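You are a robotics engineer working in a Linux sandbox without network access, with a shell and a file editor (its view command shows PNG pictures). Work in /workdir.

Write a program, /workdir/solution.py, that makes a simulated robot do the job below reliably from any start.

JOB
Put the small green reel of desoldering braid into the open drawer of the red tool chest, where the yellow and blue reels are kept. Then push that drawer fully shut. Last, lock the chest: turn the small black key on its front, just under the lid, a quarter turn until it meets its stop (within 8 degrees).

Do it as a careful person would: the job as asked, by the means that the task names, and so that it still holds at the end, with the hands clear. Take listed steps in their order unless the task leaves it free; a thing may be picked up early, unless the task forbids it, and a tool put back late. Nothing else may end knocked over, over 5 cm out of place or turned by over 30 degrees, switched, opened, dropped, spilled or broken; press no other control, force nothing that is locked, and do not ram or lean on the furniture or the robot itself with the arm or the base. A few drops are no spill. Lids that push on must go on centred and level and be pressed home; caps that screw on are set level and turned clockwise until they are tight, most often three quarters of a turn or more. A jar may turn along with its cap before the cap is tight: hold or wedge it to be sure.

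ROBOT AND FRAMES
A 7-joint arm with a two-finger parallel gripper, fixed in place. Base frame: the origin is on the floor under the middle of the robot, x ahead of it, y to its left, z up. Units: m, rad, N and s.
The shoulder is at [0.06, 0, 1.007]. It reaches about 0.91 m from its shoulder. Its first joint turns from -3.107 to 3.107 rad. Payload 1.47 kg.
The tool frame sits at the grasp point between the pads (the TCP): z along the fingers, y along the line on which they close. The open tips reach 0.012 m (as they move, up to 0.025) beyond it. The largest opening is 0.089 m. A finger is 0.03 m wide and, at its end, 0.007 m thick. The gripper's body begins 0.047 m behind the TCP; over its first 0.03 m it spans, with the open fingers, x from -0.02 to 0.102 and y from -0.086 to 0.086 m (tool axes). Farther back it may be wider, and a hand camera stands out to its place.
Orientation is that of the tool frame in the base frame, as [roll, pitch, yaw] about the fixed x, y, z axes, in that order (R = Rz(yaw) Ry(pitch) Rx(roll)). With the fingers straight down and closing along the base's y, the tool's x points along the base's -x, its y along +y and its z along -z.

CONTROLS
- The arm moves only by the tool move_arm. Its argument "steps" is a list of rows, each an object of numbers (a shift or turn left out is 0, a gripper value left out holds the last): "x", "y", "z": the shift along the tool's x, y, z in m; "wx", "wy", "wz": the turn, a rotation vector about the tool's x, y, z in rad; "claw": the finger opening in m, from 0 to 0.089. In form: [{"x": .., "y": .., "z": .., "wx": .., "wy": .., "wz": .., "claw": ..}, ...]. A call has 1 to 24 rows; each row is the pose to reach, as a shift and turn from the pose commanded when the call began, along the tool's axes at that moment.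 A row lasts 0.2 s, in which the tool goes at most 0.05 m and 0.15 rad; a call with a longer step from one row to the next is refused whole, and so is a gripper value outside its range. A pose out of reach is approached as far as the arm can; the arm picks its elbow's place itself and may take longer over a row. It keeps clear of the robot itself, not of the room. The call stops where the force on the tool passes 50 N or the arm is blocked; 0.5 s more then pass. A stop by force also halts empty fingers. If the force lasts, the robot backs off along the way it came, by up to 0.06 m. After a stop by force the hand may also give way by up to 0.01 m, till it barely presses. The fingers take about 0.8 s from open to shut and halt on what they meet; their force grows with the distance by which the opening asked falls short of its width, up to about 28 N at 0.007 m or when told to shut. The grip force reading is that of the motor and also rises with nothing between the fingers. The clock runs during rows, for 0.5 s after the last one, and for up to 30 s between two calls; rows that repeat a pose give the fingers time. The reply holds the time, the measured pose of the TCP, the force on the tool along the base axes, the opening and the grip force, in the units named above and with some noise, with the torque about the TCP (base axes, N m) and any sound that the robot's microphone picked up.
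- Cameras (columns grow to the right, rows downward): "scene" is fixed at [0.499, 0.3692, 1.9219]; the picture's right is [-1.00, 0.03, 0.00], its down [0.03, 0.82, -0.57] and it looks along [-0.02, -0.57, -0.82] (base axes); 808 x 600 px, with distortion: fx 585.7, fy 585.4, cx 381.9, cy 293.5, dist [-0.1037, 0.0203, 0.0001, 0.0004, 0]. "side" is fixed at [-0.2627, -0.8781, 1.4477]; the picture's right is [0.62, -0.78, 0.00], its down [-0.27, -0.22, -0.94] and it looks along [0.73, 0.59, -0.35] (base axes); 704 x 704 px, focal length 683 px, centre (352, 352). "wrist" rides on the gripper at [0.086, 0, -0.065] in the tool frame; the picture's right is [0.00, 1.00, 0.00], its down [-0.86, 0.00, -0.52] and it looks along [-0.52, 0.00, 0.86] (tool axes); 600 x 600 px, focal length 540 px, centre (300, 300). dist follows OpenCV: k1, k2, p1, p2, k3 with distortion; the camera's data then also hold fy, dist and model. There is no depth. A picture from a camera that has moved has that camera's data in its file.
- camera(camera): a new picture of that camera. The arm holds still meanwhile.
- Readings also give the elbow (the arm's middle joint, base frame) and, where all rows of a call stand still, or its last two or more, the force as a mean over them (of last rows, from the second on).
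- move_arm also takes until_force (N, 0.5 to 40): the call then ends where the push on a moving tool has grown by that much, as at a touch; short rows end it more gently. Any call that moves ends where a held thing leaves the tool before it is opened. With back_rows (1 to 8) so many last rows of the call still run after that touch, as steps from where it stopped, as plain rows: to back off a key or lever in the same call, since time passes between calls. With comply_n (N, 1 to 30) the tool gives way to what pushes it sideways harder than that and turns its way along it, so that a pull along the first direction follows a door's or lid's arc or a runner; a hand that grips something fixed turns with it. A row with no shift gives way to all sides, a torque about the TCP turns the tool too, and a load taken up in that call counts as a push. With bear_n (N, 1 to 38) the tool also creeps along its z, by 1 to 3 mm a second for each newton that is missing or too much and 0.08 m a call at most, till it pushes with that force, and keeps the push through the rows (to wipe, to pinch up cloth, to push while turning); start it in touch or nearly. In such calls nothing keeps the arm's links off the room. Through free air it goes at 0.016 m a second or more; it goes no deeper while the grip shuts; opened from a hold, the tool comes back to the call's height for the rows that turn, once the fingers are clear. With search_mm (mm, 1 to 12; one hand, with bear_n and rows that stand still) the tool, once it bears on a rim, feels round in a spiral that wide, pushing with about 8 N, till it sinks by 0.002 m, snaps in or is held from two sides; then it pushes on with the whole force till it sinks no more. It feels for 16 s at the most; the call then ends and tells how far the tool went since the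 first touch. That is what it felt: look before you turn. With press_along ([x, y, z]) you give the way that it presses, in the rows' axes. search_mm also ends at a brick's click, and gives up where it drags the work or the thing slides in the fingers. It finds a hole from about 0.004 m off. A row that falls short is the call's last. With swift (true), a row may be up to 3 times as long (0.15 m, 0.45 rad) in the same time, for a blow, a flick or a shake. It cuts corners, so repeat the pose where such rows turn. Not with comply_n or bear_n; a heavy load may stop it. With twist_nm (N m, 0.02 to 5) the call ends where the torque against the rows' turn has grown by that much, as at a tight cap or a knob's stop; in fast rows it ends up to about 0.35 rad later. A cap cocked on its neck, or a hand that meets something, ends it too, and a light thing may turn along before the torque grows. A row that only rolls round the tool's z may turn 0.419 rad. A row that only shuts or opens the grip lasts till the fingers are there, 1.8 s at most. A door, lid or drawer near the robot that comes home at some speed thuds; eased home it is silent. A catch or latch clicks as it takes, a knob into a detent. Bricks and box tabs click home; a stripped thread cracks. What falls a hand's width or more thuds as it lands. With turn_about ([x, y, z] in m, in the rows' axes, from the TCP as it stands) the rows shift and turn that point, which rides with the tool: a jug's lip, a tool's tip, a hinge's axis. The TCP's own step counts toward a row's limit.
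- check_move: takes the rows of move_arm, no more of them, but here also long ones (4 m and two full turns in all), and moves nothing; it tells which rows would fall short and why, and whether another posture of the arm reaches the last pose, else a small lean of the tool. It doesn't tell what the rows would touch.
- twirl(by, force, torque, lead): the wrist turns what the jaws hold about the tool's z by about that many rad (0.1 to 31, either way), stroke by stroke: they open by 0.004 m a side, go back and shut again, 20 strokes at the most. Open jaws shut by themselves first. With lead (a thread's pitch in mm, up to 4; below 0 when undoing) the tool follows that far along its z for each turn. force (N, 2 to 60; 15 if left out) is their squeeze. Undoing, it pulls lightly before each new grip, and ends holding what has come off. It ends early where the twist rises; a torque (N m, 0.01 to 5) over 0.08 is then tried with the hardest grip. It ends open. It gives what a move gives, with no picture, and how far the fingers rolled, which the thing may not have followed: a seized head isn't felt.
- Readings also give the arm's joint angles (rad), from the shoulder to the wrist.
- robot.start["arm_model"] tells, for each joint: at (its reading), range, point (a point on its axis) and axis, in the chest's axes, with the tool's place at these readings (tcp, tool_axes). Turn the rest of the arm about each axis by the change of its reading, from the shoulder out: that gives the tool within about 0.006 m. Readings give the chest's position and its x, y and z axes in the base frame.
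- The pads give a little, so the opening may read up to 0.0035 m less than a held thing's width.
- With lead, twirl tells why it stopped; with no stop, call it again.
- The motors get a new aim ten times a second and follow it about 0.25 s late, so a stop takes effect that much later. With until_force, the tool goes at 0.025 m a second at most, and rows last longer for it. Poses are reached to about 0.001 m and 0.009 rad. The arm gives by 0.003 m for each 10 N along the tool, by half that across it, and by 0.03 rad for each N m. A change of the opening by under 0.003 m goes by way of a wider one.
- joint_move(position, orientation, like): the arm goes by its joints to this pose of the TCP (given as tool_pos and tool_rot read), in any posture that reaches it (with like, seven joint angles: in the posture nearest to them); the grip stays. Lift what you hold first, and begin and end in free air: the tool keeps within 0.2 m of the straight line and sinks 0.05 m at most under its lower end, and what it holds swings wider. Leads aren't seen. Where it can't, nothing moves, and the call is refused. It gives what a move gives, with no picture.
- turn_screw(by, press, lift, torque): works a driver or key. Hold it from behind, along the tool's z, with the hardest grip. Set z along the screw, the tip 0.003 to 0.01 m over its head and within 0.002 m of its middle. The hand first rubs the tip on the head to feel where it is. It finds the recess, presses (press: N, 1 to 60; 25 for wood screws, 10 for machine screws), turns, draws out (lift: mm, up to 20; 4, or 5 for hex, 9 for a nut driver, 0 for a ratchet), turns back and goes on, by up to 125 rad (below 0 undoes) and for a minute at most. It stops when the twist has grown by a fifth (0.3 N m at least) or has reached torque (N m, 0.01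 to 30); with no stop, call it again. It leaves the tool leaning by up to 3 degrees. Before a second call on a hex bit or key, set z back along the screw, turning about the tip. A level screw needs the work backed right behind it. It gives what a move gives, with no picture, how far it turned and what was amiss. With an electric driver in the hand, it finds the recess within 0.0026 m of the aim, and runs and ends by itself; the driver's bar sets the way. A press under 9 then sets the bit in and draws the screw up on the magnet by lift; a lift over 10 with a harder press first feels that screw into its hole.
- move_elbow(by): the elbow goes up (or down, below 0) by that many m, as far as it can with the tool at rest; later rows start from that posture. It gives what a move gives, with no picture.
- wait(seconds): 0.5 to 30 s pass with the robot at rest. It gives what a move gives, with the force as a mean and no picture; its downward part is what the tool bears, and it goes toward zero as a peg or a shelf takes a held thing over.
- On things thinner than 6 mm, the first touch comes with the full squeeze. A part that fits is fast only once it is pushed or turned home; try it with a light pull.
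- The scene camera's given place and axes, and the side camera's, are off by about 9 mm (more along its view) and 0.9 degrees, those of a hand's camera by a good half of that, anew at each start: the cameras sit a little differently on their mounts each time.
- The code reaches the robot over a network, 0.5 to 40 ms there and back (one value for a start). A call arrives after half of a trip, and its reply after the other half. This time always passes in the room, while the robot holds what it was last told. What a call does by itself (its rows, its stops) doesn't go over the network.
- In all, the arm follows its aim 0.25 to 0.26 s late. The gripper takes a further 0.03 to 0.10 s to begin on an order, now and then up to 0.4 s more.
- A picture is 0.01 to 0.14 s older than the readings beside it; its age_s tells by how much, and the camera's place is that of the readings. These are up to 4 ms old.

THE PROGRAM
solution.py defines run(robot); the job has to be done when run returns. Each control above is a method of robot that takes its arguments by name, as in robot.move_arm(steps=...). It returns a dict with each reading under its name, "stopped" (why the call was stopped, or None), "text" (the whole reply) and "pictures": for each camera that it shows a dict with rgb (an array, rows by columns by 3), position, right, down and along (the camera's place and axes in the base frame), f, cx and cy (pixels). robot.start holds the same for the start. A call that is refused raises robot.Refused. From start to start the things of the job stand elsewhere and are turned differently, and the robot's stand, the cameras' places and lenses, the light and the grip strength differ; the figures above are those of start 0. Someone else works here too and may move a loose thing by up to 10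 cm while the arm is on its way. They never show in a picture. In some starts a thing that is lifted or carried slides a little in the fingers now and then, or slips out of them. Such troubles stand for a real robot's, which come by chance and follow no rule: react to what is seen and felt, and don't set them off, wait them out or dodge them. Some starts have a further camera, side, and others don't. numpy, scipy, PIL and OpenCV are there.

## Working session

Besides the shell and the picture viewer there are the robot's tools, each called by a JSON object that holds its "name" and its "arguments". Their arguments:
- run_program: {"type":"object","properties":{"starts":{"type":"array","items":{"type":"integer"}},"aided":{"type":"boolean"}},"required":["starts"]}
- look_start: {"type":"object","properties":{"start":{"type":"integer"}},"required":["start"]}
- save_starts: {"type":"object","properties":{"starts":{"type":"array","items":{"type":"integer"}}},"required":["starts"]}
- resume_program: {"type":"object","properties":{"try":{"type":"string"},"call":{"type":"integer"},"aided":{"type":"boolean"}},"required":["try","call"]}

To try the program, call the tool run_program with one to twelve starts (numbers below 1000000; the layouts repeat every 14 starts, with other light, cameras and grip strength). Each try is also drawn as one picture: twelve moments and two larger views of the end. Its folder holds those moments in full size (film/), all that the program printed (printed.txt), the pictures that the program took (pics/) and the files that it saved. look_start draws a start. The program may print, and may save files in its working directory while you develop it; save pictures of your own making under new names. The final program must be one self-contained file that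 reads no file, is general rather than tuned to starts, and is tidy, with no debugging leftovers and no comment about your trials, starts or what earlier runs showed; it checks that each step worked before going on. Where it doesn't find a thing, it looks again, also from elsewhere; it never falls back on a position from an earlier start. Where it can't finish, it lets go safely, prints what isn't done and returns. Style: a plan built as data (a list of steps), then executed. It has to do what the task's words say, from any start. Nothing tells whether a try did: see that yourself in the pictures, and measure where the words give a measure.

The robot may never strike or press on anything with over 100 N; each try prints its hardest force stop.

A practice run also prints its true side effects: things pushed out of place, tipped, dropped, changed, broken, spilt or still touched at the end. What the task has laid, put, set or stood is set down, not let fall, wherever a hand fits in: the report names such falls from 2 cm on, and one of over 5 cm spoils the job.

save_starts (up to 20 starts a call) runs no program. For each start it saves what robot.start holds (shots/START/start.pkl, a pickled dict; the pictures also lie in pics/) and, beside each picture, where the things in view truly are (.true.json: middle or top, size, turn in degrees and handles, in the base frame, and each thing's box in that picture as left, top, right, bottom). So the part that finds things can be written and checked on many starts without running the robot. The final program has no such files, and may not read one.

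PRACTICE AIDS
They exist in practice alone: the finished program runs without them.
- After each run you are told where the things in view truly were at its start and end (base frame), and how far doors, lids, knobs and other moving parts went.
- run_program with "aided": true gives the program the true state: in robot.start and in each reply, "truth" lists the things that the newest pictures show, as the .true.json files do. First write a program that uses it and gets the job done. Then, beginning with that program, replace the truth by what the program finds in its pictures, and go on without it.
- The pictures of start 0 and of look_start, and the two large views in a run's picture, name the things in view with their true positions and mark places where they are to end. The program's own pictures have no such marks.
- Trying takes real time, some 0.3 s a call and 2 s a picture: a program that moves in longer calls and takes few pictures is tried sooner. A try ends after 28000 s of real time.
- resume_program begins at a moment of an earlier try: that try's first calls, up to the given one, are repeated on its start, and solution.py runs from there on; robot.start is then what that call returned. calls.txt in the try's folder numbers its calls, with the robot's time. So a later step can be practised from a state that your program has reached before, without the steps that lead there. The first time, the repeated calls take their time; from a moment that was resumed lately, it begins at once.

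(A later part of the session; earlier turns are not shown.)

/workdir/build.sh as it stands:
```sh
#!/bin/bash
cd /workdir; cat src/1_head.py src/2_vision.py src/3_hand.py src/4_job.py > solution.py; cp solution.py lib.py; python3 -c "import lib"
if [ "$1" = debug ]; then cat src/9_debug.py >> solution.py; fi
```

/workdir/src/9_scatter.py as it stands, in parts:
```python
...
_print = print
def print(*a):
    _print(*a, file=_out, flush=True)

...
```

{"name": "run_program", "arguments": {"starts": [208,200,202,204,206,203]}}

```text
start 208: the program crashed; ended at 6 s after 1 calls; force stops 0; side effects: none; picture: runs/022_start208/film.png
truly, at the start (base frame, m): desoldering braid middle [0.733, -0.245, 0.905], turned -55.0 degrees; inside of the tool chest braid drawer top [0.462, 0.388, 1.114], turned -45.0 degrees; tool chest braid drawer middle [0.441, 0.367, 1.122], slid to 0.15 (shut 0.0, open 0.212); tool chest lock key middle [0.492, 0.347, 1.231], turned to 0.0 degrees (shut 0.0, open 90.0); desoldering braid middle [0.368, 0.41, 1.119], turned -51.0 degrees; desoldering braid middle [0.429, 0.355, 1.119], turned -35.0 degrees; desoldering braid middle [0.494, 0.424, 1.119], turned -39.0 degrees
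truly, at the end (base frame, m): desoldering braid middle [0.733, -0.245, 0.905], turned -55.0 degrees; inside of the tool chest braid drawer top [0.462, 0.388, 1.114], turned -45.0 degrees; tool chest braid drawer middle [0.441, 0.367, 1.122], slid to 0.15 (shut 0.0, open 0.212); tool chest lock key middle [0.492, 0.347, 1.231], turned to 0.0 degrees (shut 0.0, open 90.0); desoldering braid middle [0.368, 0.41, 1.119], turned -51.0 degrees; desoldering braid middle [0.429, 0.355, 1.119], turned -35.0 degrees; desoldering braid middle [0.494, 0.424, 1.119], turned -39.0 degrees; flux pen middle [0.251, 0.363, 0.908], turned 35.0 degrees
truly, parts that move: tool chest braid drawer slides from 0 (shut) to 212 (open) mm: 150 at the start, 150 to 150 on the way, 150 at the end; tool chest lock key turns from 0 (shut) to 90 (open) degrees: 0 at the start, 0 to 0 on the way, 0 at the end
Traceback (most recent call last):
  File "solution.py", line 1124, in run
    _plain_run(_Logged(robot))
    ~~~~~~~~~~^^^^^^^^^^^^^^^^
  File "solution.py", line 1082, in run
    step.action(job)
    ~~~~~~~~~~~^^^^^
  File "solution.py", line 701, in find_chest
    self.hand.roll_to(facing(self.chest.yaw, 0))
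    ~~~~~~~~~~~~~~~~~^^^^^^^^^^^^^^^^^^^^^^^^^^^
  File "solution.py", line 613, in roll_to
    self.move(*[Pose(now.position, now.axes @ turned([0, 0, roll * part]))
    ~~~~~~~~~^^^^^^^^^^^^^^^^^^^^^^^^^^^^^^^^^^^^^^^^^^^^^^^^^^^^^^^^^^^^^
  File "solution.py", line 589, in move
    stopped = self.follow(route, **pace)
  File "solution.py", line 582, in follow
    stopped = self.go(poses, **limits)
  File "solution.py", line 576, in go
    self.reading = self.robot.move_arm(steps=rows, **limits)
                   ~~~~~~~~~~~~~~~~~~~^^^^^^^^^^^^^^^^^^^^^^
  File "solution.py", line 1116, in call
    print(self._n, name, short, "<".join(who[:4]), {k: reply.get(k) for k in ("clock", "tool_pos", "wrist_force", "grip_width", "grasp_force", "heard", "stopped", "fell short", "joint angles") if reply.get(k) is not None}, file=self._log, flush=True)
    ~~~~~^^^^^^^^^^^^^^^^^^^^^^^^^^^^^^^^^^^^^^^^^^^^^^^^^^^^^^^^^^^^^^^^^^^^^^^^^^^^^^^^^^^^^^^^^^^^^^^^^^^^^^^^^^^^^^^^^^^^^^^^^^^^^^^^^^^^^^^^^^^^^^^^^^^^^^^^^^^^^^^^^^^^^^^^^^^^^^^^^^^^^^^^^^^^^^^^^^^^^^^^^^^^^^^^^^^^^^^^^^^^^^^^^^^^^^^^^^^^^^^^^
TypeError: print() got an unexpected keyword argument 'file'

start 200: the program crashed; ended at 6 s after 1 calls; force stops 0; side effects: none; picture: runs/022_start200/film.png
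truly, at the start (base frame, m): desoldering braid middle [0.808, -0.198, 0.905], turned 75.0 degrees; inside of the tool chest braid drawer top [0.462, 0.529, 1.114], turned -45.0 degrees; tool chest braid drawer middle [0.441, 0.509, 1.122], slid to 0.15 (shut 0.0, open 0.212); tool chest lock key middle [0.492, 0.488, 1.231], turned to 0.0 degrees (shut 0.0, open 90.0)
truly, at the end (base frame, m): desoldering braid middle [0.808, -0.198, 0.905], turned 75.0 degrees; inside of the tool chest braid drawer top [0.462, 0.529, 1.114], turned -45.0 degrees; tool chest braid drawer middle [0.441, 0.509, 1.122], slid to 0.15 (shut 0.0, open 0.212); tool chest lock key middle [0.492, 0.488, 1.231], turned to 0.0 degrees (shut 0.0, open 90.0)
truly, parts that move: tool chest braid drawer slides from 0 (shut) to 212 (open) mm: 150 at the start, 150 to 150 on the way, 150 at the end; tool chest lock key turns from 0 (shut) to 90 (open) degrees: 0 at the start, 0 to 0 on the way, 0 at the end
Traceback (most recent call last):
  File "solution.py", line 1124, in run
    _plain_run(_Logged(robot))
    ~~~~~~~~~~^^^^^^^^^^^^^^^^
  File "solution.py", line 1082, in run
    step.action(job)
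    ~~~~~~~~~~~^^^^^
  File "solution.py", line 701, in find_chest
    self.hand.roll_to(facing(self.chest.yaw, 0))
    ~~~~~~~~~~~~~~~~~^^^^^^^^^^^^^^^^^^^^^^^^^^^
  File "solution.py", line 613, in roll_to
    self.move(*[Pose(now.position, now.axes @ turned([0, 0, roll * part]))
    ~~~~~~~~~^^^^^^^^^^^^^^^^^^^^^^^^^^^^^^^^^^^^^^^^^^^^^^^^^^^^^^^^^^^^^
  File "solution.py", line 589, in move
    stopped = self.follow(route, **pace)
  File "solution.py", line 582, in follow
    stopped = self.go(poses, **limits)
  File "solution.py", line 576, in go
    self.reading = self.robot.move_arm(steps=rows, **limits)
                   ~~~~~~~~~~~~~~~~~~~^^^^^^^^^^^^^^^^^^^^^^
  File "solution.py", line 1116, in call
    print(self._n, name, short, "<".join(who[:4]), {k: reply.get(k) for k in ("clock", "tool_pos", "wrist_force", "grip_width", "grasp_force", "heard", "stopped", "fell short", "joint angles") if reply.get(k) is not None}, file=self._log, flush=True)
    ~~~~~^^^^^^^^^^^^^^^^^^^^^^^^^^^^^^^^^^^^^^^^^^^^^^^^^^^^^^^^^^^^^^^^^^^^^^^^^^^^^^^^^^^^^^^^^^^^^^^^^^^^^^^^^^^^^^^^^^^^^^^^^^^^^^^^^^^^^^^^^^^^^^^^^^^^^^^^^^^^^^^^^^^^^^^^^^^^^^^^^^^^^^^^^^^^^^^^^^^^^^^^^^^^^^^^^^^^^^^^^^^^^^^^^^^^^^^^^^^^^^^^^
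TypeError: print() got an unexpected keyword argument 'file'

start 202: the program crashed; ended at 6 s after 1 calls; force stops 0; side effects: none; picture: runs/022_start202/film.png
truly, at the start (base frame, m): desoldering braid middle [0.034, -0.728, 0.905], turned 125.0 degrees; inside of the tool chest braid drawer top [0.494, -0.497, 1.114], turned -135.0 degrees; tool chest braid drawer middle [0.473, -0.477, 1.122], slid to 0.15 (shut 0.0, open 0.212); tool chest lock key middle [0.453, -0.527, 1.231], turned to 0.0 degrees (shut 0.0, open 90.0)
truly, at the end (base frame, m): desoldering braid middle [0.034, -0.728, 0.905], turned 125.0 degrees; inside of the tool chest braid drawer top [0.494, -0.497, 1.114], turned -135.0 degrees; tool chest braid drawer middle [0.473, -0.477, 1.122], slid to 0.15 (shut 0.0, open 0.212); tool chest lock key middle [0.453, -0.527, 1.231], turned to 0.0 degrees (shut 0.0, open 90.0)
truly, parts that move: tool chest braid drawer slides from 0 (shut) to 212 (open) mm: 150 at the start, 150 to 150 on the way, 150 at the end; tool chest lock key turns from 0 (shut) to 90 (open) degrees: 0 at the start, 0 to 0 on the way, 0 at the end
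Traceback (most recent call last):
  File "solution.py", line 1124, in run
    _plain_run(_Logged(robot))
    ~~~~~~~~~~^^^^^^^^^^^^^^^^
  File "solution.py", line 1082, in run
    step.action(job)
    ~~~~~~~~~~~^^^^^
  File "solution.py", line 701, in find_chest
    self.hand.roll_to(facing(self.chest.yaw, 0))
    ~~~~~~~~~~~~~~~~~^^^^^^^^^^^^^^^^^^^^^^^^^^^
  File "solution.py", line 613, in roll_to
    self.move(*[Pose(now.position, now.axes @ turned([0, 0, roll * part]))
    ~~~~~~~~~^^^^^^^^^^^^^^^^^^^^^^^^^^^^^^^^^^^^^^^^^^^^^^^^^^^^^^^^^^^^^
  File "solution.py", line 589, in move
    stopped = self.follow(route, **pace)
  File "solution.py", line 582, in follow
    stopped = self.go(poses, **limits)
  File "solution.py", line 576, in go
    self.reading = self.robot.move_arm(steps=rows, **limits)
                   ~~~~~~~~~~~~~~~~~~~^^^^^^^^^^^^^^^^^^^^^^
  File "solution.py", line 1116, in call
    print(self._n, name, short, "<".join(who[:4]), {k: reply.get(k) for k in ("clock", "tool_pos", "wrist_force", "grip_width", "grasp_force", "heard", "stopped", "fell short", "joint angles") if reply.get(k) is not None}, file=self._log, flush=True)
    ~~~~~^^^^^^^^^^^^^^^^^^^^^^^^^^^^^^^^^^^^^^^^^^^^^^^^^^^^^^^^^^^^^^^^^^^^^^^^^^^^^^^^^^^^^^^^^^^^^^^^^^^^^^^^^^^^^^^^^^^^^^^^^^^^^^^^^^^^^^^^^^^^^^^^^^^^^^^^^^^^^^^^^^^^^^^^^^^^^^^^^^^^^^^^^^^^^^^^^^^^^^^^^^^^^^^^^^^^^^^^^^^^^^^^^^^^^^^^^^^^^^^^^
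TypeError: print() got an unexpected keyword argument 'file'

start 204: the program crashed; ended at 6 s after 1 calls; force stops 0; side effects: none; picture: runs/022_start204/film.png
truly, at the start (base frame, m): desoldering braid middle [-0.01, -0.791, 0.905], turned -139.0 degrees; inside of the tool chest braid drawer top [0.564, -0.497, 1.114], turned -135.0 degrees; tool chest braid drawer middle [0.544, -0.477, 1.122], slid to 0.15 (shut 0.0, open 0.212); tool chest lock key middle [0.523, -0.527, 1.231], turned to 0.0 degrees (shut 0.0, open 90.0); desoldering braid middle [0.531, -0.464, 1.119], turned -125.0 degrees
truly, at the end (base frame, m): desoldering braid middle [-0.01, -0.791, 0.905], turned -139.0 degrees; inside of the tool chest braid drawer top [0.564, -0.497, 1.114], turned -135.0 degrees; tool chest braid drawer middle [0.544, -0.477, 1.122], slid to 0.15 (shut 0.0, open 0.212); tool chest lock key middle [0.523, -0.527, 1.231], turned to 0.0 degrees (shut 0.0, open 90.0); desoldering braid middle [0.531, -0.464, 1.119], turned -125.0 degrees
truly, parts that move: tool chest braid drawer slides from 0 (shut) to 212 (open) mm: 150 at the start, 150 to 150 on the way, 150 at the end; tool chest lock key turns from 0 (shut) to 90 (open) degrees: 0 at the start, 0 to 0 on the way, 0 at the end
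Traceback (most recent call last):
  File "solution.py", line 1124, in run
    _plain_run(_Logged(robot))
    ~~~~~~~~~~^^^^^^^^^^^^^^^^
  File "solution.py", line 1082, in run
    step.action(job)
    ~~~~~~~~~~~^^^^^
  File "solution.py", line 701, in find_chest
    self.hand.roll_to(facing(self.chest.yaw, 0))
    ~~~~~~~~~~~~~~~~~^^^^^^^^^^^^^^^^^^^^^^^^^^^
  File "solution.py", line 613, in roll_to
    self.move(*[Pose(now.position, now.axes @ turned([0, 0, roll * part]))
    ~~~~~~~~~^^^^^^^^^^^^^^^^^^^^^^^^^^^^^^^^^^^^^^^^^^^^^^^^^^^^^^^^^^^^^
  File "solution.py", line 589, in move
    stopped = self.follow(route, **pace)
  File "solution.py", line 582, in follow
    stopped = self.go(poses, **limits)
  File "solution.py", line 576, in go
    self.reading = self.robot.move_arm(steps=rows, **limits)
                   ~~~~~~~~~~~~~~~~~~~^^^^^^^^^^^^^^^^^^^^^^
  File "solution.py", line 1116, in call
    print(self._n, name, short, "<".join(who[:4]), {k: reply.get(k) for k in ("clock", "tool_pos", "wrist_force", "grip_width", "grasp_force", "heard", "stopped", "fell short", "joint angles") if reply.get(k) is not None}, file=self._log, flush=True)
    ~~~~~^^^^^^^^^^^^^^^^^^^^^^^^^^^^^^^^^^^^^^^^^^^^^^^^^^^^^^^^^^^^^^^^^^^^^^^^^^^^^^^^^^^^^^^^^^^^^^^^^^^^^^^^^^^^^^^^^^^^^^^^^^^^^^^^^^^^^^^^^^^^^^^^^^^^^^^^^^^^^^^^^^^^^^^^^^^^^^^^^^^^^^^^^^^^^^^^^^^^^^^^^^^^^^^^^^^^^^^^^^^^^^^^^^^^^^^^^^^^^^^^^
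TypeError: print() got an unexpected keyword argument 'file'

start 206: the program crashed; ended at 6 s after 1 calls; force stops 0; side effects: none; picture: runs/022_start206/film.png
truly, at the start (base frame, m): desoldering braid middle [0.436, -0.619, 0.905], turned -95.0 degrees; inside of the tool chest braid drawer top [0.65, -0.003, 1.114], turned -90.0 degrees; tool chest braid drawer middle [0.622, -0.003, 1.122], slid to 0.15 (shut 0.0, open 0.212); tool chest lock key middle [0.643, -0.053, 1.231], turned to 0.0 degrees (shut 0.0, open 90.0); desoldering braid middle [0.601, 0.079, 1.119], turned -96.0 degrees; desoldering braid middle [0.604, -0.003, 1.119], turned -80.0 degrees
truly, at the end (base frame, m): desoldering braid middle [0.436, -0.619, 0.905], turned -95.0 degrees; inside of the tool chest braid drawer top [0.65, -0.003, 1.114], turned -90.0 degrees; tool chest braid drawer middle [0.622, -0.003, 1.122], slid to 0.15 (shut 0.0, open 0.212); tool chest lock key middle [0.643, -0.053, 1.231], turned to 0.0 degrees (shut 0.0, open 90.0); desoldering braid middle [0.601, 0.079, 1.119], turned -96.0 degrees; desoldering braid middle [0.604, -0.003, 1.119], turned -80.0 degrees
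truly, parts that move: tool chest braid drawer slides from 0 (shut) to 212 (open) mm: 150 at the start, 150 to 150 on the way, 150 at the end; tool chest lock key turns from 0 (shut) to 90 (open) degrees: 0 at the start, 0 to 0 on the way, 0 at the end
Traceback (most recent call last):
  File "solution.py", line 1124, in run
    _plain_run(_Logged(robot))
    ~~~~~~~~~~^^^^^^^^^^^^^^^^
  File "solution.py", line 1082, in run
    step.action(job)
    ~~~~~~~~~~~^^^^^
  File "solution.py", line 701, in find_chest
    self.hand.roll_to(facing(self.chest.yaw, 0))
    ~~~~~~~~~~~~~~~~~^^^^^^^^^^^^^^^^^^^^^^^^^^^
  File "solution.py", line 613, in roll_to
    self.move(*[Pose(now.position, now.axes @ turned([0, 0, roll * part]))
    ~~~~~~~~~^^^^^^^^^^^^^^^^^^^^^^^^^^^^^^^^^^^^^^^^^^^^^^^^^^^^^^^^^^^^^
  File "solution.py", line 589, in move
    stopped = self.follow(route, **pace)
  File "solution.py", line 582, in follow
    stopped = self.go(poses, **limits)
  File "solution.py", line 576, in go
    self.reading = self.robot.move_arm(steps=rows, **limits)
                   ~~~~~~~~~~~~~~~~~~~^^^^^^^^^^^^^^^^^^^^^^
  File "solution.py", line 1116, in call
    print(self._n, name, short, "<".join(who[:4]), {k: reply.get(k) for k in ("clock", "tool_pos", "wrist_force", "grip_width", "grasp_force", "heard", "stopped", "fell short", "joint angles") if reply.get(k) is not None}, file=self._log, flush=True)
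    ~~~~~^^^^^^^^^^^^^^^^^^^^^^^^^^^^^^^^^^^^^^^^^^^^^^^^^^^^^^^^^^^^^^^^^^^^^^^^^^^^^^^^^^^^^^^^^^^^^^^^^^^^^^^^^^^^^^^^^^^^^^^^^^^^^^^^^^^^^^^^^^^^^^^^^^^^^^^^^^^^^^^^^^^^^^^^^^^^^^^^^^^^^^^^^^^^^^^^^^^^^^^^^^^^^^^^^^^^^^^^^^^^^^^^^^^^^^^^^^^^^^^^^
TypeError: print() got an unexpected keyword argument 'file'

start 203: the program crashed; ended at 6 s after 1 calls; force stops 0; side effects: none; picture: runs/022_start203/film.png
truly, at the start (base frame, m): desoldering braid middle [0.512, -0.417, 0.905], turned -130.0 degrees; inside of the tool chest braid drawer top [0.751, 0.097, 1.114], turned -90.0 degrees; tool chest braid drawer middle [0.722, 0.097, 1.122], slid to 0.15 (shut 0.0, open 0.212); tool chest lock key middle [0.743, 0.047, 1.231], turned to 0.0 degrees (shut 0.0, open 90.0)
truly, at the end (base frame, m): desoldering braid middle [0.512, -0.417, 0.905], turned -130.0 degrees; inside of the tool chest braid drawer top [0.751, 0.097, 1.114], turned -90.0 degrees; tool chest braid drawer middle [0.722, 0.097, 1.122], slid to 0.15 (shut 0.0, open 0.212); tool chest lock key middle [0.743, 0.047, 1.231], turned to 0.0 degrees (shut 0.0, open 90.0)
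truly, parts that move: tool chest braid drawer slides from 0 (shut) to 212 (open) mm: 150 at the start, 150 to 150 on the way, 150 at the end; tool chest lock key turns from 0 (shut) to 90 (open) degrees: 0 at the start, 0 to 0 on the way, 0 at the end
Traceback (most recent call last):
  File "solution.py", line 1124, in run
    _plain_run(_Logged(robot))
    ~~~~~~~~~~^^^^^^^^^^^^^^^^
  File "solution.py", line 1082, in run
    step.action(job)
    ~~~~~~~~~~~^^^^^
  File "solution.py", line 701, in find_chest
    self.hand.roll_to(facing(self.chest.yaw, 0))
    ~~~~~~~~~~~~~~~~~^^^^^^^^^^^^^^^^^^^^^^^^^^^
  File "solution.py", line 613, in roll_to
    self.move(*[Pose(now.position, now.axes @ turned([0, 0, roll * part]))
    ~~~~~~~~~^^^^^^^^^^^^^^^^^^^^^^^^^^^^^^^^^^^^^^^^^^^^^^^^^^^^^^^^^^^^^
  File "solution.py", line 589, in move
    stopped = self.follow(route, **pace)
  File "solution.py", line 582, in follow
    stopped = self.go(poses, **limits)
  File "solution.py", line 576, in go
    self.reading = self.robot.move_arm(steps=rows, **limits)
                   ~~~~~~~~~~~~~~~~~~~^^^^^^^^^^^^^^^^^^^^^^
  File "solution.py", line 1116, in call
    print(self._n, name, short, "<".join(who[:4]), {k: reply.get(k) for k in ("clock", "tool_pos", "wrist_force", "grip_width", "grasp_force", "heard", "stopped", "fell short", "joint angles") if reply.get(k) is not None}, file=self._log, flush=True)
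    ~~~~~^^^^^^^^^^^^^^^^^^^^^^^^^^^^^^^^^^^^^^^^^^^^^^^^^^^^^^^^^^^^^^^^^^^^^^^^^^^^^^^^^^^^^^^^^^^^^^^^^^^^^^^^^^^^^^^^^^^^^^^^^^^^^^^^^^^^^^^^^^^^^^^^^^^^^^^^^^^^^^^^^^^^^^^^^^^^^^^^^^^^^^^^^^^^^^^^^^^^^^^^^^^^^^^^^^^^^^^^^^^^^^^^^^^^^^^^^^^^^^^^^
TypeError: print() got an unexpected keyword argument 'file'
```

```bash
cd /workdir && python3 - <<'E'
s=open('src/9_scatter.py').read()
s=s.replace('''def print(*a):
    _print(*a, file=_out, flush=True)''','''def print(*a, file=None, flush=True):
    _print(*a, file=file or _out, flush=True)''')
open('src/9_scatter.py','w').write(s)
E
./build.sh debug && cat src/9_scatter.py >> solution.py && python3 -c "import solution"; rm -f scatter.txt
```

```text
(no output)
```

{"name": "run_program", "arguments": {"starts": [208]}}

```text
start 208: the program ran to its end; ended at 324 s after 267 calls; force stops 0; side effects: wick was dropped, not set down; picture: runs/023_start208/film.png
truly, at the start (base frame, m): desoldering braid middle [0.733, -0.245, 0.905], turned -55.0 degrees; inside of the tool chest braid drawer top [0.462, 0.388, 1.114], turned -45.0 degrees; tool chest braid drawer middle [0.441, 0.367, 1.122], slid to 0.15 (shut 0.0, open 0.212); tool chest lock key middle [0.492, 0.347, 1.231], turned to 0.0 degrees (shut 0.0, open 90.0); desoldering braid middle [0.368, 0.41, 1.119], turned -51.0 degrees; desoldering braid middle [0.429, 0.355, 1.119], turned -35.0 degrees; desoldering braid middle [0.494, 0.424, 1.119], turned -39.0 degrees
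truly, at the end (base frame, m): desoldering braid middle [0.568, 0.386, 1.119], turned 95.0 degrees; tool chest braid drawer middle [0.547, 0.474, 1.122], slid to -0.0 (shut 0.0, open 0.212); tool chest lock key middle [0.492, 0.347, 1.231], turned to 90.0 degrees (shut 0.0, open 90.0); tool chest tweezers drawer middle [0.547, 0.474, 1.171], slid to 0.0 (shut 0.0, open 0.212); desoldering braid middle [0.535, 0.461, 1.119], turned -35.0 degrees; tool chest lid middle [0.669, 0.397, 1.29], turned to -0.0 degrees (shut 0.0, open 95.0); precision screwdriver middle [0.617, 0.346, 1.065], turned -44.0 degrees; desoldering braid middle [0.474, 0.516, 1.119], turned -51.0 degrees; flux pen middle [0.705, 0.23, 1.171], turned -40.0 degrees; tool chest drivers drawer middle [0.645, 0.372, 1.067], slid to 0.0 (shut 0.0, open 0.212); tool chest flux drawer middle [0.746, 0.275, 1.171], slid to 0.0 (shut 0.0, open 0.212); desoldering braid middle [0.6, 0.53, 1.119], turned -39.0 degrees; tool chest stubs drawer middle [0.746, 0.275, 1.122], slid to 0.0 (shut 0.0, open 0.212); tool chest boards drawer middle [0.645, 0.372, 1.006], slid to 0.0 (shut 0.0, open 0.212); flux pen middle [0.251, 0.363, 0.908], turned 35.0 degrees; tool chest spools drawer middle [0.644, 0.372, 0.941], slid to 0.0 (shut 0.0, open 0.212)
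truly, parts that move: tool chest braid drawer slides from 0 (shut) to 212 (open) mm: 150 at the start, -0 to 150 on the way, -0 at the end; tool chest lock key turns from 0 (shut) to 90 (open) degrees: 0 at the start, 0 to 90 on the way, 90 at the end; tool chest lid turns from 0 (shut) to 95 (open) degrees: -0 at the start, -0 to -0 on the way, -0 at the end; tool chest tweezers drawer slides from 0 (shut) to 212 (open) mm: 0 at the start, 0 to 0 on the way, 0 at the end; tool chest drivers drawer slides from 0 (shut) to 212 (open) mm: 0 at the start, 0 to 0 on the way, 0 at the end; tool chest flux drawer slides from 0 (shut) to 212 (open) mm: 0 at the start, 0 to 0 on the way, 0 at the end; tool chest stubs drawer slides from 0 (shut) to 212 (open) mm: 0 at the start, 0 to 0 on the way, 0 at the end; tool chest boards drawer slides from 0 (shut) to 212 (open) mm: 0 at the start, 0 to 0 on the way, 0 at the end
```

```bash
cd /workdir && cat runs/023_start208/scatter.txt | grep -v harness | cut -c1-150
```

```text
The chest's lock is at [0.504 0.357 1.232] m; its drawer is open by 0.150 m.
The green reel lies at [ 0.734 -0.246  0.906] m.
LAID -0.177 -0.115
The green reel lies at [0.461 0.151 0.906] m.
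LAID -0.166 0.107
The green reel lies at [0.311 0.312 0.906] m.
LAID -0.061 -0.21
The green reel lies at [0.611 0.168 0.906] m.
LAID -0.075 -0.085
The green reel lies at [0.508 0.24  0.906] m.
DROPPED at row 7 of 9
The green reel lies at [0.483 0.199 0.906] m.
LAID -0.041 -0.081
The green reel lies at [0.532 0.27  0.906] m.
LAID -0.144 -0.119
The green reel lies at [0.486 0.168 0.906] m.
DROPPED at row 5 of 9
The green reel lies at [0.491 0.177 0.906] m.
The green reel lies in the drawer.
The drawer is shut.
The key stands at its stop, turned by 90 degrees.
Done: the reel is in the drawer, the drawer is shut and the chest is locked.
```

{"name": "run_program", "arguments": {"starts": [200,202,204,206,203]}}

```text
start 200: the program ran to its end; ended at 384 s after 334 calls; force stops 3, the hardest at 65 N; side effects: wick tipped; chest drawer3 is still touched; wick was dropped, not set down; desoldering braid was let fall 26 cm into its place; picture: runs/024_start200/film.png
truly, at the start (base frame, m): desoldering braid middle [0.808, -0.198, 0.905], turned 75.0 degrees; inside of the tool chest braid drawer top [0.462, 0.529, 1.114], turned -45.0 degrees; tool chest braid drawer middle [0.441, 0.509, 1.122], slid to 0.15 (shut 0.0, open 0.212); tool chest lock key middle [0.492, 0.488, 1.231], turned to 0.0 degrees (shut 0.0, open 90.0)
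truly, at the end (base frame, m): desoldering braid middle [0.427, 0.254, 0.905], turned 126.0 degrees; inside of the tool chest braid drawer top [0.418, 0.485, 1.114], turned -45.0 degrees; tool chest braid drawer middle [0.398, 0.465, 1.122], slid to 0.2119 (shut 0.0, open 0.212); tool chest lock key middle [0.492, 0.488, 1.231], turned to 0.0 degrees (shut 0.0, open 90.0); desoldering braid middle [0.383, 0.451, 1.119], turned -35.0 degrees; flux pen middle [0.704, 0.371, 1.171], turned -40.0 degrees; desoldering braid middle [0.448, 0.52, 1.119], turned -39.0 degrees; desoldering braid middle [0.323, 0.506, 1.119], turned -51.0 degrees; tool chest stubs drawer middle [0.746, 0.416, 1.122], slid to 0.0 (shut 0.0, open 0.212); tool chest flux drawer middle [0.746, 0.416, 1.171], slid to 0.0 (shut 0.0, open 0.212); tool chest drivers drawer middle [0.645, 0.514, 1.067], slid to 0.0 (shut 0.0, open 0.212); tool chest boards drawer middle [0.645, 0.514, 1.006], slid to 0.0 (shut 0.0, open 0.212); desoldering braid middle [0.389, 0.579, 1.119], turned -45.0 degrees; tool chest spools drawer middle [0.644, 0.513, 0.941], slid to 0.0 (shut 0.0, open 0.212); tool chest tweezers drawer middle [0.547, 0.615, 1.171], slid to 0.0 (shut 0.0, open 0.212); tool chest lid middle [0.669, 0.538, 1.29], turned to -0.0 degrees (shut 0.0, open 95.0)
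truly, parts that move: tool chest braid drawer slides from 0 (shut) to 212 (open) mm: 150 at the start, 149.9 to 211.9 on the way, 211.9 at the end; tool chest lock key turns from 0 (shut) to 90 (open) degrees: 0 at the start, 0 to 0 on the way, 0 at the end; tool chest lid turns from 0 (shut) to 95 (open) degrees: -0 at the start, -0 to -0 on the way, -0 at the end; tool chest tweezers drawer slides from 0 (shut) to 212 (open) mm: 0 at the start, 0 to 0 on the way, 0 at the end; tool chest drivers drawer slides from 0 (shut) to 212 (open) mm: 0 at the start, 0 to 0 on the way, 0 at the end; tool chest flux drawer slides from 0 (shut) to 212 (open) mm: 0 at the start, 0 to 0 on the way, 0 at the end; tool chest stubs drawer slides from 0 (shut) to 212 (open) mm: 0 at the start, 0 to 0 on the way, 0 at the end; tool chest boards drawer slides from 0 (shut) to 212 (open) mm: 0 at the start, 0 to 0 on the way, 0 at the end

start 202: the program ran to its end; ended at 351 s after 312 calls; force stops 0; side effects: none; picture: runs/024_start202/film.png
truly, at the start (base frame, m): desoldering braid middle [0.034, -0.728, 0.905], turned 125.0 degrees; inside of the tool chest braid drawer top [0.494, -0.497, 1.114], turned -135.0 degrees; tool chest braid drawer middle [0.473, -0.477, 1.122], slid to 0.15 (shut 0.0, open 0.212); tool chest lock key middle [0.453, -0.527, 1.231], turned to 0.0 degrees (shut 0.0, open 90.0)
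truly, at the end (base frame, m): desoldering braid middle [0.493, -0.601, 1.119], turned 132.0 degrees; tool chest braid drawer middle [0.58, -0.583, 1.122], slid to -0.0 (shut 0.0, open 0.212); tool chest lock key middle [0.453, -0.527, 1.231], turned to 90.0 degrees (shut 0.0, open 90.0); tool chest tweezers drawer middle [0.58, -0.583, 1.171], slid to 0.0 (shut 0.0, open 0.212); desoldering braid middle [0.567, -0.57, 1.119], turned -125.0 degrees; tool chest lid middle [0.503, -0.705, 1.29], turned to -0.0 degrees (shut 0.0, open 95.0); desoldering braid middle [0.622, -0.51, 1.119], turned -141.0 degrees; tool chest drivers drawer middle [0.478, -0.68, 1.067], slid to 0.0 (shut 0.0, open 0.212); tool chest flux drawer middle [0.381, -0.782, 1.171], slid to 0.0 (shut 0.0, open 0.212); desoldering braid middle [0.636, -0.635, 1.119], turned -129.0 degrees; tool chest stubs drawer middle [0.381, -0.782, 1.122], slid to 0.0 (shut 0.0, open 0.212); tool chest boards drawer middle [0.478, -0.68, 1.006], slid to 0.0 (shut 0.0, open 0.212); desoldering braid middle [0.695, -0.576, 1.119], turned -136.0 degrees; flux pen middle [0.469, -0.286, 0.908], turned -55.0 degrees; brass standoff middle [0.559, -0.361, 0.913], turned -135.0 degrees; tool chest spools drawer middle [0.478, -0.68, 0.941], slid to 0.0 (shut 0.0, open 0.212)
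truly, parts that move: tool chest braid drawer slides from 0 (shut) to 212 (open) mm: 150 at the start, -0 to 150 on the way, -0 at the end; tool chest lock key turns from 0 (shut) to 90 (open) degrees: 0 at the start, 0 to 90 on the way, 90 at the end; tool chest lid turns from 0 (shut) to 95 (open) degrees: -0 at the start, -0 to -0 on the way, -0 at the end; tool chest tweezers drawer slides from 0 (shut) to 212 (open) mm: 0 at the start, 0 to 0 on the way, 0 at the end; tool chest drivers drawer slides from 0 (shut) to 212 (open) mm: 0 at the start, 0 to 0 on the way, 0 at the end; tool chest flux drawer slides from 0 (shut) to 212 (open) mm: 0 at the start, 0 to 0 on the way, 0 at the end; tool chest stubs drawer slides from 0 (shut) to 212 (open) mm: 0 at the start, 0 to 0 on the way, 0 at the end; tool chest boards drawer slides from 0 (shut) to 212 (open) mm: 0 at the start, 0 to 0 on the way, 0 at the end

start 204: the program ran to its end; ended at 890 s after 755 calls; force stops 0; side effects: wick tipped; wick was dropped, not set down; desoldering braid was let fall 26 cm into its place; picture: runs/024_start204/film.png
truly, at the start (base frame, m): desoldering braid middle [-0.01, -0.791, 0.905], turned -139.0 degrees; inside of the tool chest braid drawer top [0.564, -0.497, 1.114], turned -135.0 degrees; tool chest braid drawer middle [0.544, -0.477, 1.122], slid to 0.15 (shut 0.0, open 0.212); tool chest lock key middle [0.523, -0.527, 1.231], turned to 0.0 degrees (shut 0.0, open 90.0); desoldering braid middle [0.531, -0.464, 1.119], turned -125.0 degrees
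truly, at the end (base frame, m): desoldering braid middle [0.291, -0.583, 0.905], turned 81.0 degrees; inside of the tool chest braid drawer top [0.564, -0.497, 1.114], turned -135.0 degrees; tool chest braid drawer middle [0.544, -0.477, 1.122], slid to 0.15 (shut 0.0, open 0.212); tool chest lock key middle [0.523, -0.527, 1.231], turned to 0.0 degrees (shut 0.0, open 90.0); tool chest spools drawer middle [0.548, -0.68, 0.941], slid to 0.0 (shut 0.0, open 0.212); tool chest boards drawer middle [0.549, -0.68, 1.006], slid to 0.0 (shut 0.0, open 0.212); tool chest drivers drawer middle [0.549, -0.68, 1.067], slid to 0.0 (shut 0.0, open 0.212); tool chest stubs drawer middle [0.452, -0.782, 1.122], slid to 0.0 (shut 0.0, open 0.212); desoldering braid middle [0.531, -0.464, 1.119], turned -125.0 degrees; tool chest flux drawer middle [0.452, -0.782, 1.171], slid to 0.0 (shut 0.0, open 0.212); desoldering braid middle [0.601, -0.529, 1.119], turned -129.0 degrees; heat sink middle [0.216, -0.958, 0.91], turned -120.0 degrees; flux pen middle [0.54, -0.286, 0.908], turned -55.0 degrees; desoldering braid middle [0.587, -0.404, 1.119], turned -141.0 degrees; brass standoff middle [0.629, -0.36, 0.913], turned -135.0 degrees; desoldering braid middle [0.66, -0.47, 1.119], turned -136.0 degrees
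truly, parts that move: tool chest braid drawer slides from 0 (shut) to 212 (open) mm: 150 at the start, 150 to 150 on the way, 150 at the end; tool chest lock key turns from 0 (shut) to 90 (open) degrees: 0 at the start, 0 to 0 on the way, 0 at the end; tool chest lid turns from 0 (shut) to 95 (open) degrees: -0 at the start, -0 to -0 on the way, -0 at the end; tool chest tweezers drawer slides from 0 (shut) to 212 (open) mm: 0 at the start, 0 to 0 on the way, 0 at the end; tool chest drivers drawer slides from 0 (shut) to 212 (open) mm: 0 at the start, 0 to 0 on the way, 0 at the end; tool chest flux drawer slides from 0 (shut) to 212 (open) mm: 0 at the start, 0 to 0 on the way, 0 at the end; tool chest boards drawer slides from 0 (shut) to 212 (open) mm: 0 at the start, 0 to 0 on the way, 0 at the end; tool chest stubs drawer slides from 0 (shut) to 212 (open) mm: 0 at the start, 0 to 0 on the way, 0 at the end

start 206: the program ran to its end; ended at 333 s after 269 calls; force stops 0; side effects: wick was dropped, not set down; picture: runs/024_start206/film.png
truly, at the start (base frame, m): desoldering braid middle [0.436, -0.619, 0.905], turned -95.0 degrees; inside of the tool chest braid drawer top [0.65, -0.003, 1.114], turned -90.0 degrees; tool chest braid drawer middle [0.622, -0.003, 1.122], slid to 0.15 (shut 0.0, open 0.212); tool chest lock key middle [0.643, -0.053, 1.231], turned to 0.0 degrees (shut 0.0, open 90.0); desoldering braid middle [0.601, 0.079, 1.119], turned -96.0 degrees; desoldering braid middle [0.604, -0.003, 1.119], turned -80.0 degrees
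truly, at the end (base frame, m): desoldering braid middle [0.724, -0.078, 1.119], turned -8.0 degrees; tool chest braid drawer middle [0.772, -0.003, 1.122], slid to -0.0 (shut 0.0, open 0.212); tool chest lock key middle [0.643, -0.053, 1.231], turned to 90.0 degrees (shut 0.0, open 90.0); tool chest tweezers drawer middle [0.772, -0.003, 1.171], slid to 0.0 (shut 0.0, open 0.212); desoldering braid middle [0.754, -0.003, 1.119], turned -80.0 degrees; tool chest lid middle [0.804, -0.143, 1.29], turned to -0.0 degrees (shut 0.0, open 95.0); precision screwdriver middle [0.731, -0.142, 1.065], turned -89.0 degrees; desoldering braid middle [0.75, 0.079, 1.119], turned -96.0 degrees; tool chest drivers drawer middle [0.769, -0.143, 1.067], slid to 0.0 (shut 0.0, open 0.212); flux brush middle [0.799, -0.271, 1.224], turned -88.0 degrees; tool chest flux drawer middle [0.772, -0.284, 1.171], slid to 0.0 (shut 0.0, open 0.212); cable stub middle [0.798, -0.223, 1.117], turned -88.0 degrees; desoldering braid middle [0.849, 0.0, 1.119], turned -84.0 degrees; tool chest stubs drawer middle [0.772, -0.284, 1.122], slid to 0.0 (shut 0.0, open 0.212); tool chest boards drawer middle [0.769, -0.143, 1.006], slid to 0.0 (shut 0.0, open 0.212); desoldering braid middle [0.849, 0.084, 1.119], turned -91.0 degrees
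truly, parts that move: tool chest braid drawer slides from 0 (shut) to 212 (open) mm: 150 at the start, -0 to 150 on the way, -0 at the end; tool chest lock key turns from 0 (shut) to 90 (open) degrees: 0 at the start, 0 to 90 on the way, 90 at the end; tool chest lid turns from 0 (shut) to 95 (open) degrees: -0 at the start, -0 to -0 on the way, -0 at the end; tool chest tweezers drawer slides from 0 (shut) to 212 (open) mm: 0 at the start, 0 to 0 on the way, 0 at the end; tool chest drivers drawer slides from 0 (shut) to 212 (open) mm: 0 at the start, 0 to 0 on the way, 0 at the end; tool chest flux drawer slides from 0 (shut) to 212 (open) mm: 0 at the start, 0 to 0 on the way, 0 at the end; tool chest stubs drawer slides from 0 (shut) to 212 (open) mm: 0 at the start, 0 to 0 on the way, 0 at the end; tool chest boards drawer slides from 0 (shut) to 212 (open) mm: 0 at the start, 0 to 0 on the way, 0 at the end

start 203: the program ran to its end; ended at 321 s after 275 calls; force stops 0; side effects: wick was dropped, not set down; picture: runs/024_start203/film.png
truly, at the start (base frame, m): desoldering braid middle [0.512, -0.417, 0.905], turned -130.0 degrees; inside of the tool chest braid drawer top [0.751, 0.097, 1.114], turned -90.0 degrees; tool chest braid drawer middle [0.722, 0.097, 1.122], slid to 0.15 (shut 0.0, open 0.212); tool chest lock key middle [0.743, 0.047, 1.231], turned to 0.0 degrees (shut 0.0, open 90.0)
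truly, at the end (base frame, m): desoldering braid middle [0.824, 0.022, 1.119], turned -79.0 degrees; tool chest braid drawer middle [0.872, 0.097, 1.122], slid to -0.0 (shut 0.0, open 0.212); tool chest lock key middle [0.743, 0.047, 1.231], turned to 90.0 degrees (shut 0.0, open 90.0); tweezers middle [0.85, 0.102, 1.168], turned -91.0 degrees; tool chest tweezers drawer middle [0.872, 0.097, 1.171], slid to 0.0 (shut 0.0, open 0.212); desoldering braid middle [0.854, 0.097, 1.119], turned -80.0 degrees; tool chest lid middle [0.904, -0.043, 1.29], turned to -0.0 degrees (shut 0.0, open 95.0); precision screwdriver middle [0.831, -0.042, 1.065], turned -89.0 degrees; desoldering braid middle [0.85, 0.179, 1.119], turned -96.0 degrees; tool chest drivers drawer middle [0.869, -0.043, 1.067], slid to 0.0 (shut 0.0, open 0.212); tool chest flux drawer middle [0.872, -0.184, 1.171], slid to 0.0 (shut 0.0, open 0.212); desoldering braid middle [0.949, 0.1, 1.119], turned -84.0 degrees; tool chest stubs drawer middle [0.872, -0.184, 1.122], slid to 0.0 (shut 0.0, open 0.212); tool chest boards drawer middle [0.869, -0.043, 1.006], slid to 0.0 (shut 0.0, open 0.212); flux pen middle [0.584, 0.229, 0.908], turned -10.0 degrees; brass standoff middle [0.7, 0.24, 0.913], turned -90.0 degrees
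truly, parts that move: tool chest braid drawer slides from 0 (shut) to 212 (open) mm: 150 at the start, -0 to 150 on the way, -0 at the end; tool chest lock key turns from 0 (shut) to 90 (open) degrees: 0 at the start, 0 to 90 on the way, 90 at the end; tool chest lid turns from 0 (shut) to 95 (open) degrees: -0 at the start, -0 to -0 on the way, -0 at the end; tool chest tweezers drawer slides from 0 (shut) to 212 (open) mm: 0 at the start, 0 to 0 on the way, 0 at the end; tool chest drivers drawer slides from 0 (shut) to 212 (open) mm: 0 at the start, 0 to 0 on the way, 0 at the end; tool chest flux drawer slides from 0 (shut) to 212 (open) mm: 0 at the start, 0 to 0 on the way, 0 at the end; tool chest stubs drawer slides from 0 (shut) to 212 (open) mm: 0 at the start, 0 to 0 on the way, 0 at the end; tool chest boards drawer slides from 0 (shut) to 212 (open) mm: 0 at the start, 0 to 0 on the way, 0 at the end
```

```bash
cd /workdir && for d in runs/024_*; do echo "== $d"; cat $d/scatter.txt | grep -v "harness\|chest's lock\|lies in the drawer\|drawer is shut" | sed 's/The green reel lies at.*/seen/' | tr '\n' ';' | cut -c1-1200; echo; done
```

```text
== runs/024_start200
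seen;LAID -0.112 0.098;seen;Could not pick up the reel: the reel has gone from under the hand.;seen;LAID -0.11 -0.04;seen;LAID -0.15 -0.031;seen;LAID -0.074 -0.088;seen;DROPPED at row 6 of 9;seen;LAID -0.051 -0.168;seen;LAID -0.036 -0.112;seen;DROPPED at row 2 of 10;seen;Could not carry the reel to the drawer: the arm fell short.;seen;Could not carry the reel to the drawer: the arm fell short.;seen;Could not carry the reel to the drawer: the arm fell short.;seen;Could not carry the reel to the drawer: the arm fell short.;Could not find the green reel: stopped in row 5: the force on the tool passed its limit at 65 N (the readings are from after the stop); the commanded pose is now the measured one.;Could not find the green reel: stopped in row 3: the force on the tool passed its limit at 65 N (the readings are from after the stop); the commanded pose is now the measured one.;Could not find the green reel: stopped in row 3: the force on the tool passed its limit at 58 N (the readings are from after the stop); the commanded pose is now the measured one.;

== runs/024_start202
seen;LAID -0.064 -0.039;seen;LAID -0.166 0.054;seen;LAID -0.1 -0.004;seen;LAID -0.19 -0.116;seen;Could not carry the reel to the drawer: the arm fell short.;seen;LAID -0.069 -0.042;seen;LAID -0.118 0.05;seen;DROPPED at row 1 of 9;seen;Could not carry the reel to the drawer: the reel slipped out of the fingers.;seen;The key stands at its stop, turned by 88 degrees.;

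== runs/024_start203
seen;LAID -0.042 -0.197;seen;LAID -0.174 0.066;seen;LAID -0.059 -0.061;seen;LAID -0.128 0.004;seen;DROPPED at row 2 of 9;seen;LAID -0.051 -0.095;seen;LAID -0.062 -0.173;seen;DROPPED at row 2 of 9;seen;The key stands at its stop, turned by 90 degrees.;

== runs/024_start204
seen;Could not pick up the reel: the reel has moved.;seen;LAID -0.157 -0.12;seen;LAID -0.054 0.018;seen;LAID -0.21 0.066;seen;LAID -0.073 -0.044;seen;DROPPED at row 2 of 9;seen;LAID -0.113 -0.097;seen;Could not pick up the reel: the fingers missed the reel.;seen;Could not carry the reel to the drawer: the reel slipped out of the fingers.;seen;Could not carry the reel to the drawer: the reel slipped out of the fingers.;seen;Could not carry the reel to the drawer: the arm fell short.;seen;Could not carry the reel to the drawer: the arm fell short.;seen;Could not carry the reel to the drawer: the arm fell short.;seen;Could not carry the reel to the drawer: the arm fell short.;seen;Could not carry the reel to the drawer: the reel slipped out of the fingers.;seen;Could not carry the reel to the drawer: the arm fell short.;seen;Could not carry the reel to the drawer: the arm fell short.;seen;Could not carry the reel to the drawer: the arm fell short.;seen;Could not carry the reel to the drawer: the arm fell short.;seen;Could not pick up the reel: the reel slipped out of the fingers.;seen;Could not pick up the reel: the fingers missed the reel.;seen;Could not pick up the reel: the fingers

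== runs/024_start206
seen;LAID -0.049 -0.082;seen;LAID -0.154 0.07;seen;LAID -0.054 -0.057;seen;LAID -0.048 -0.015;seen;DROPPED at row 4 of 9;seen;LAID -0.215 -0.002;seen;LAID -0.085 -0.048;seen;DROPPED at row 4 of 9;seen;The key stands at its stop, turned by 92 degrees.;
```

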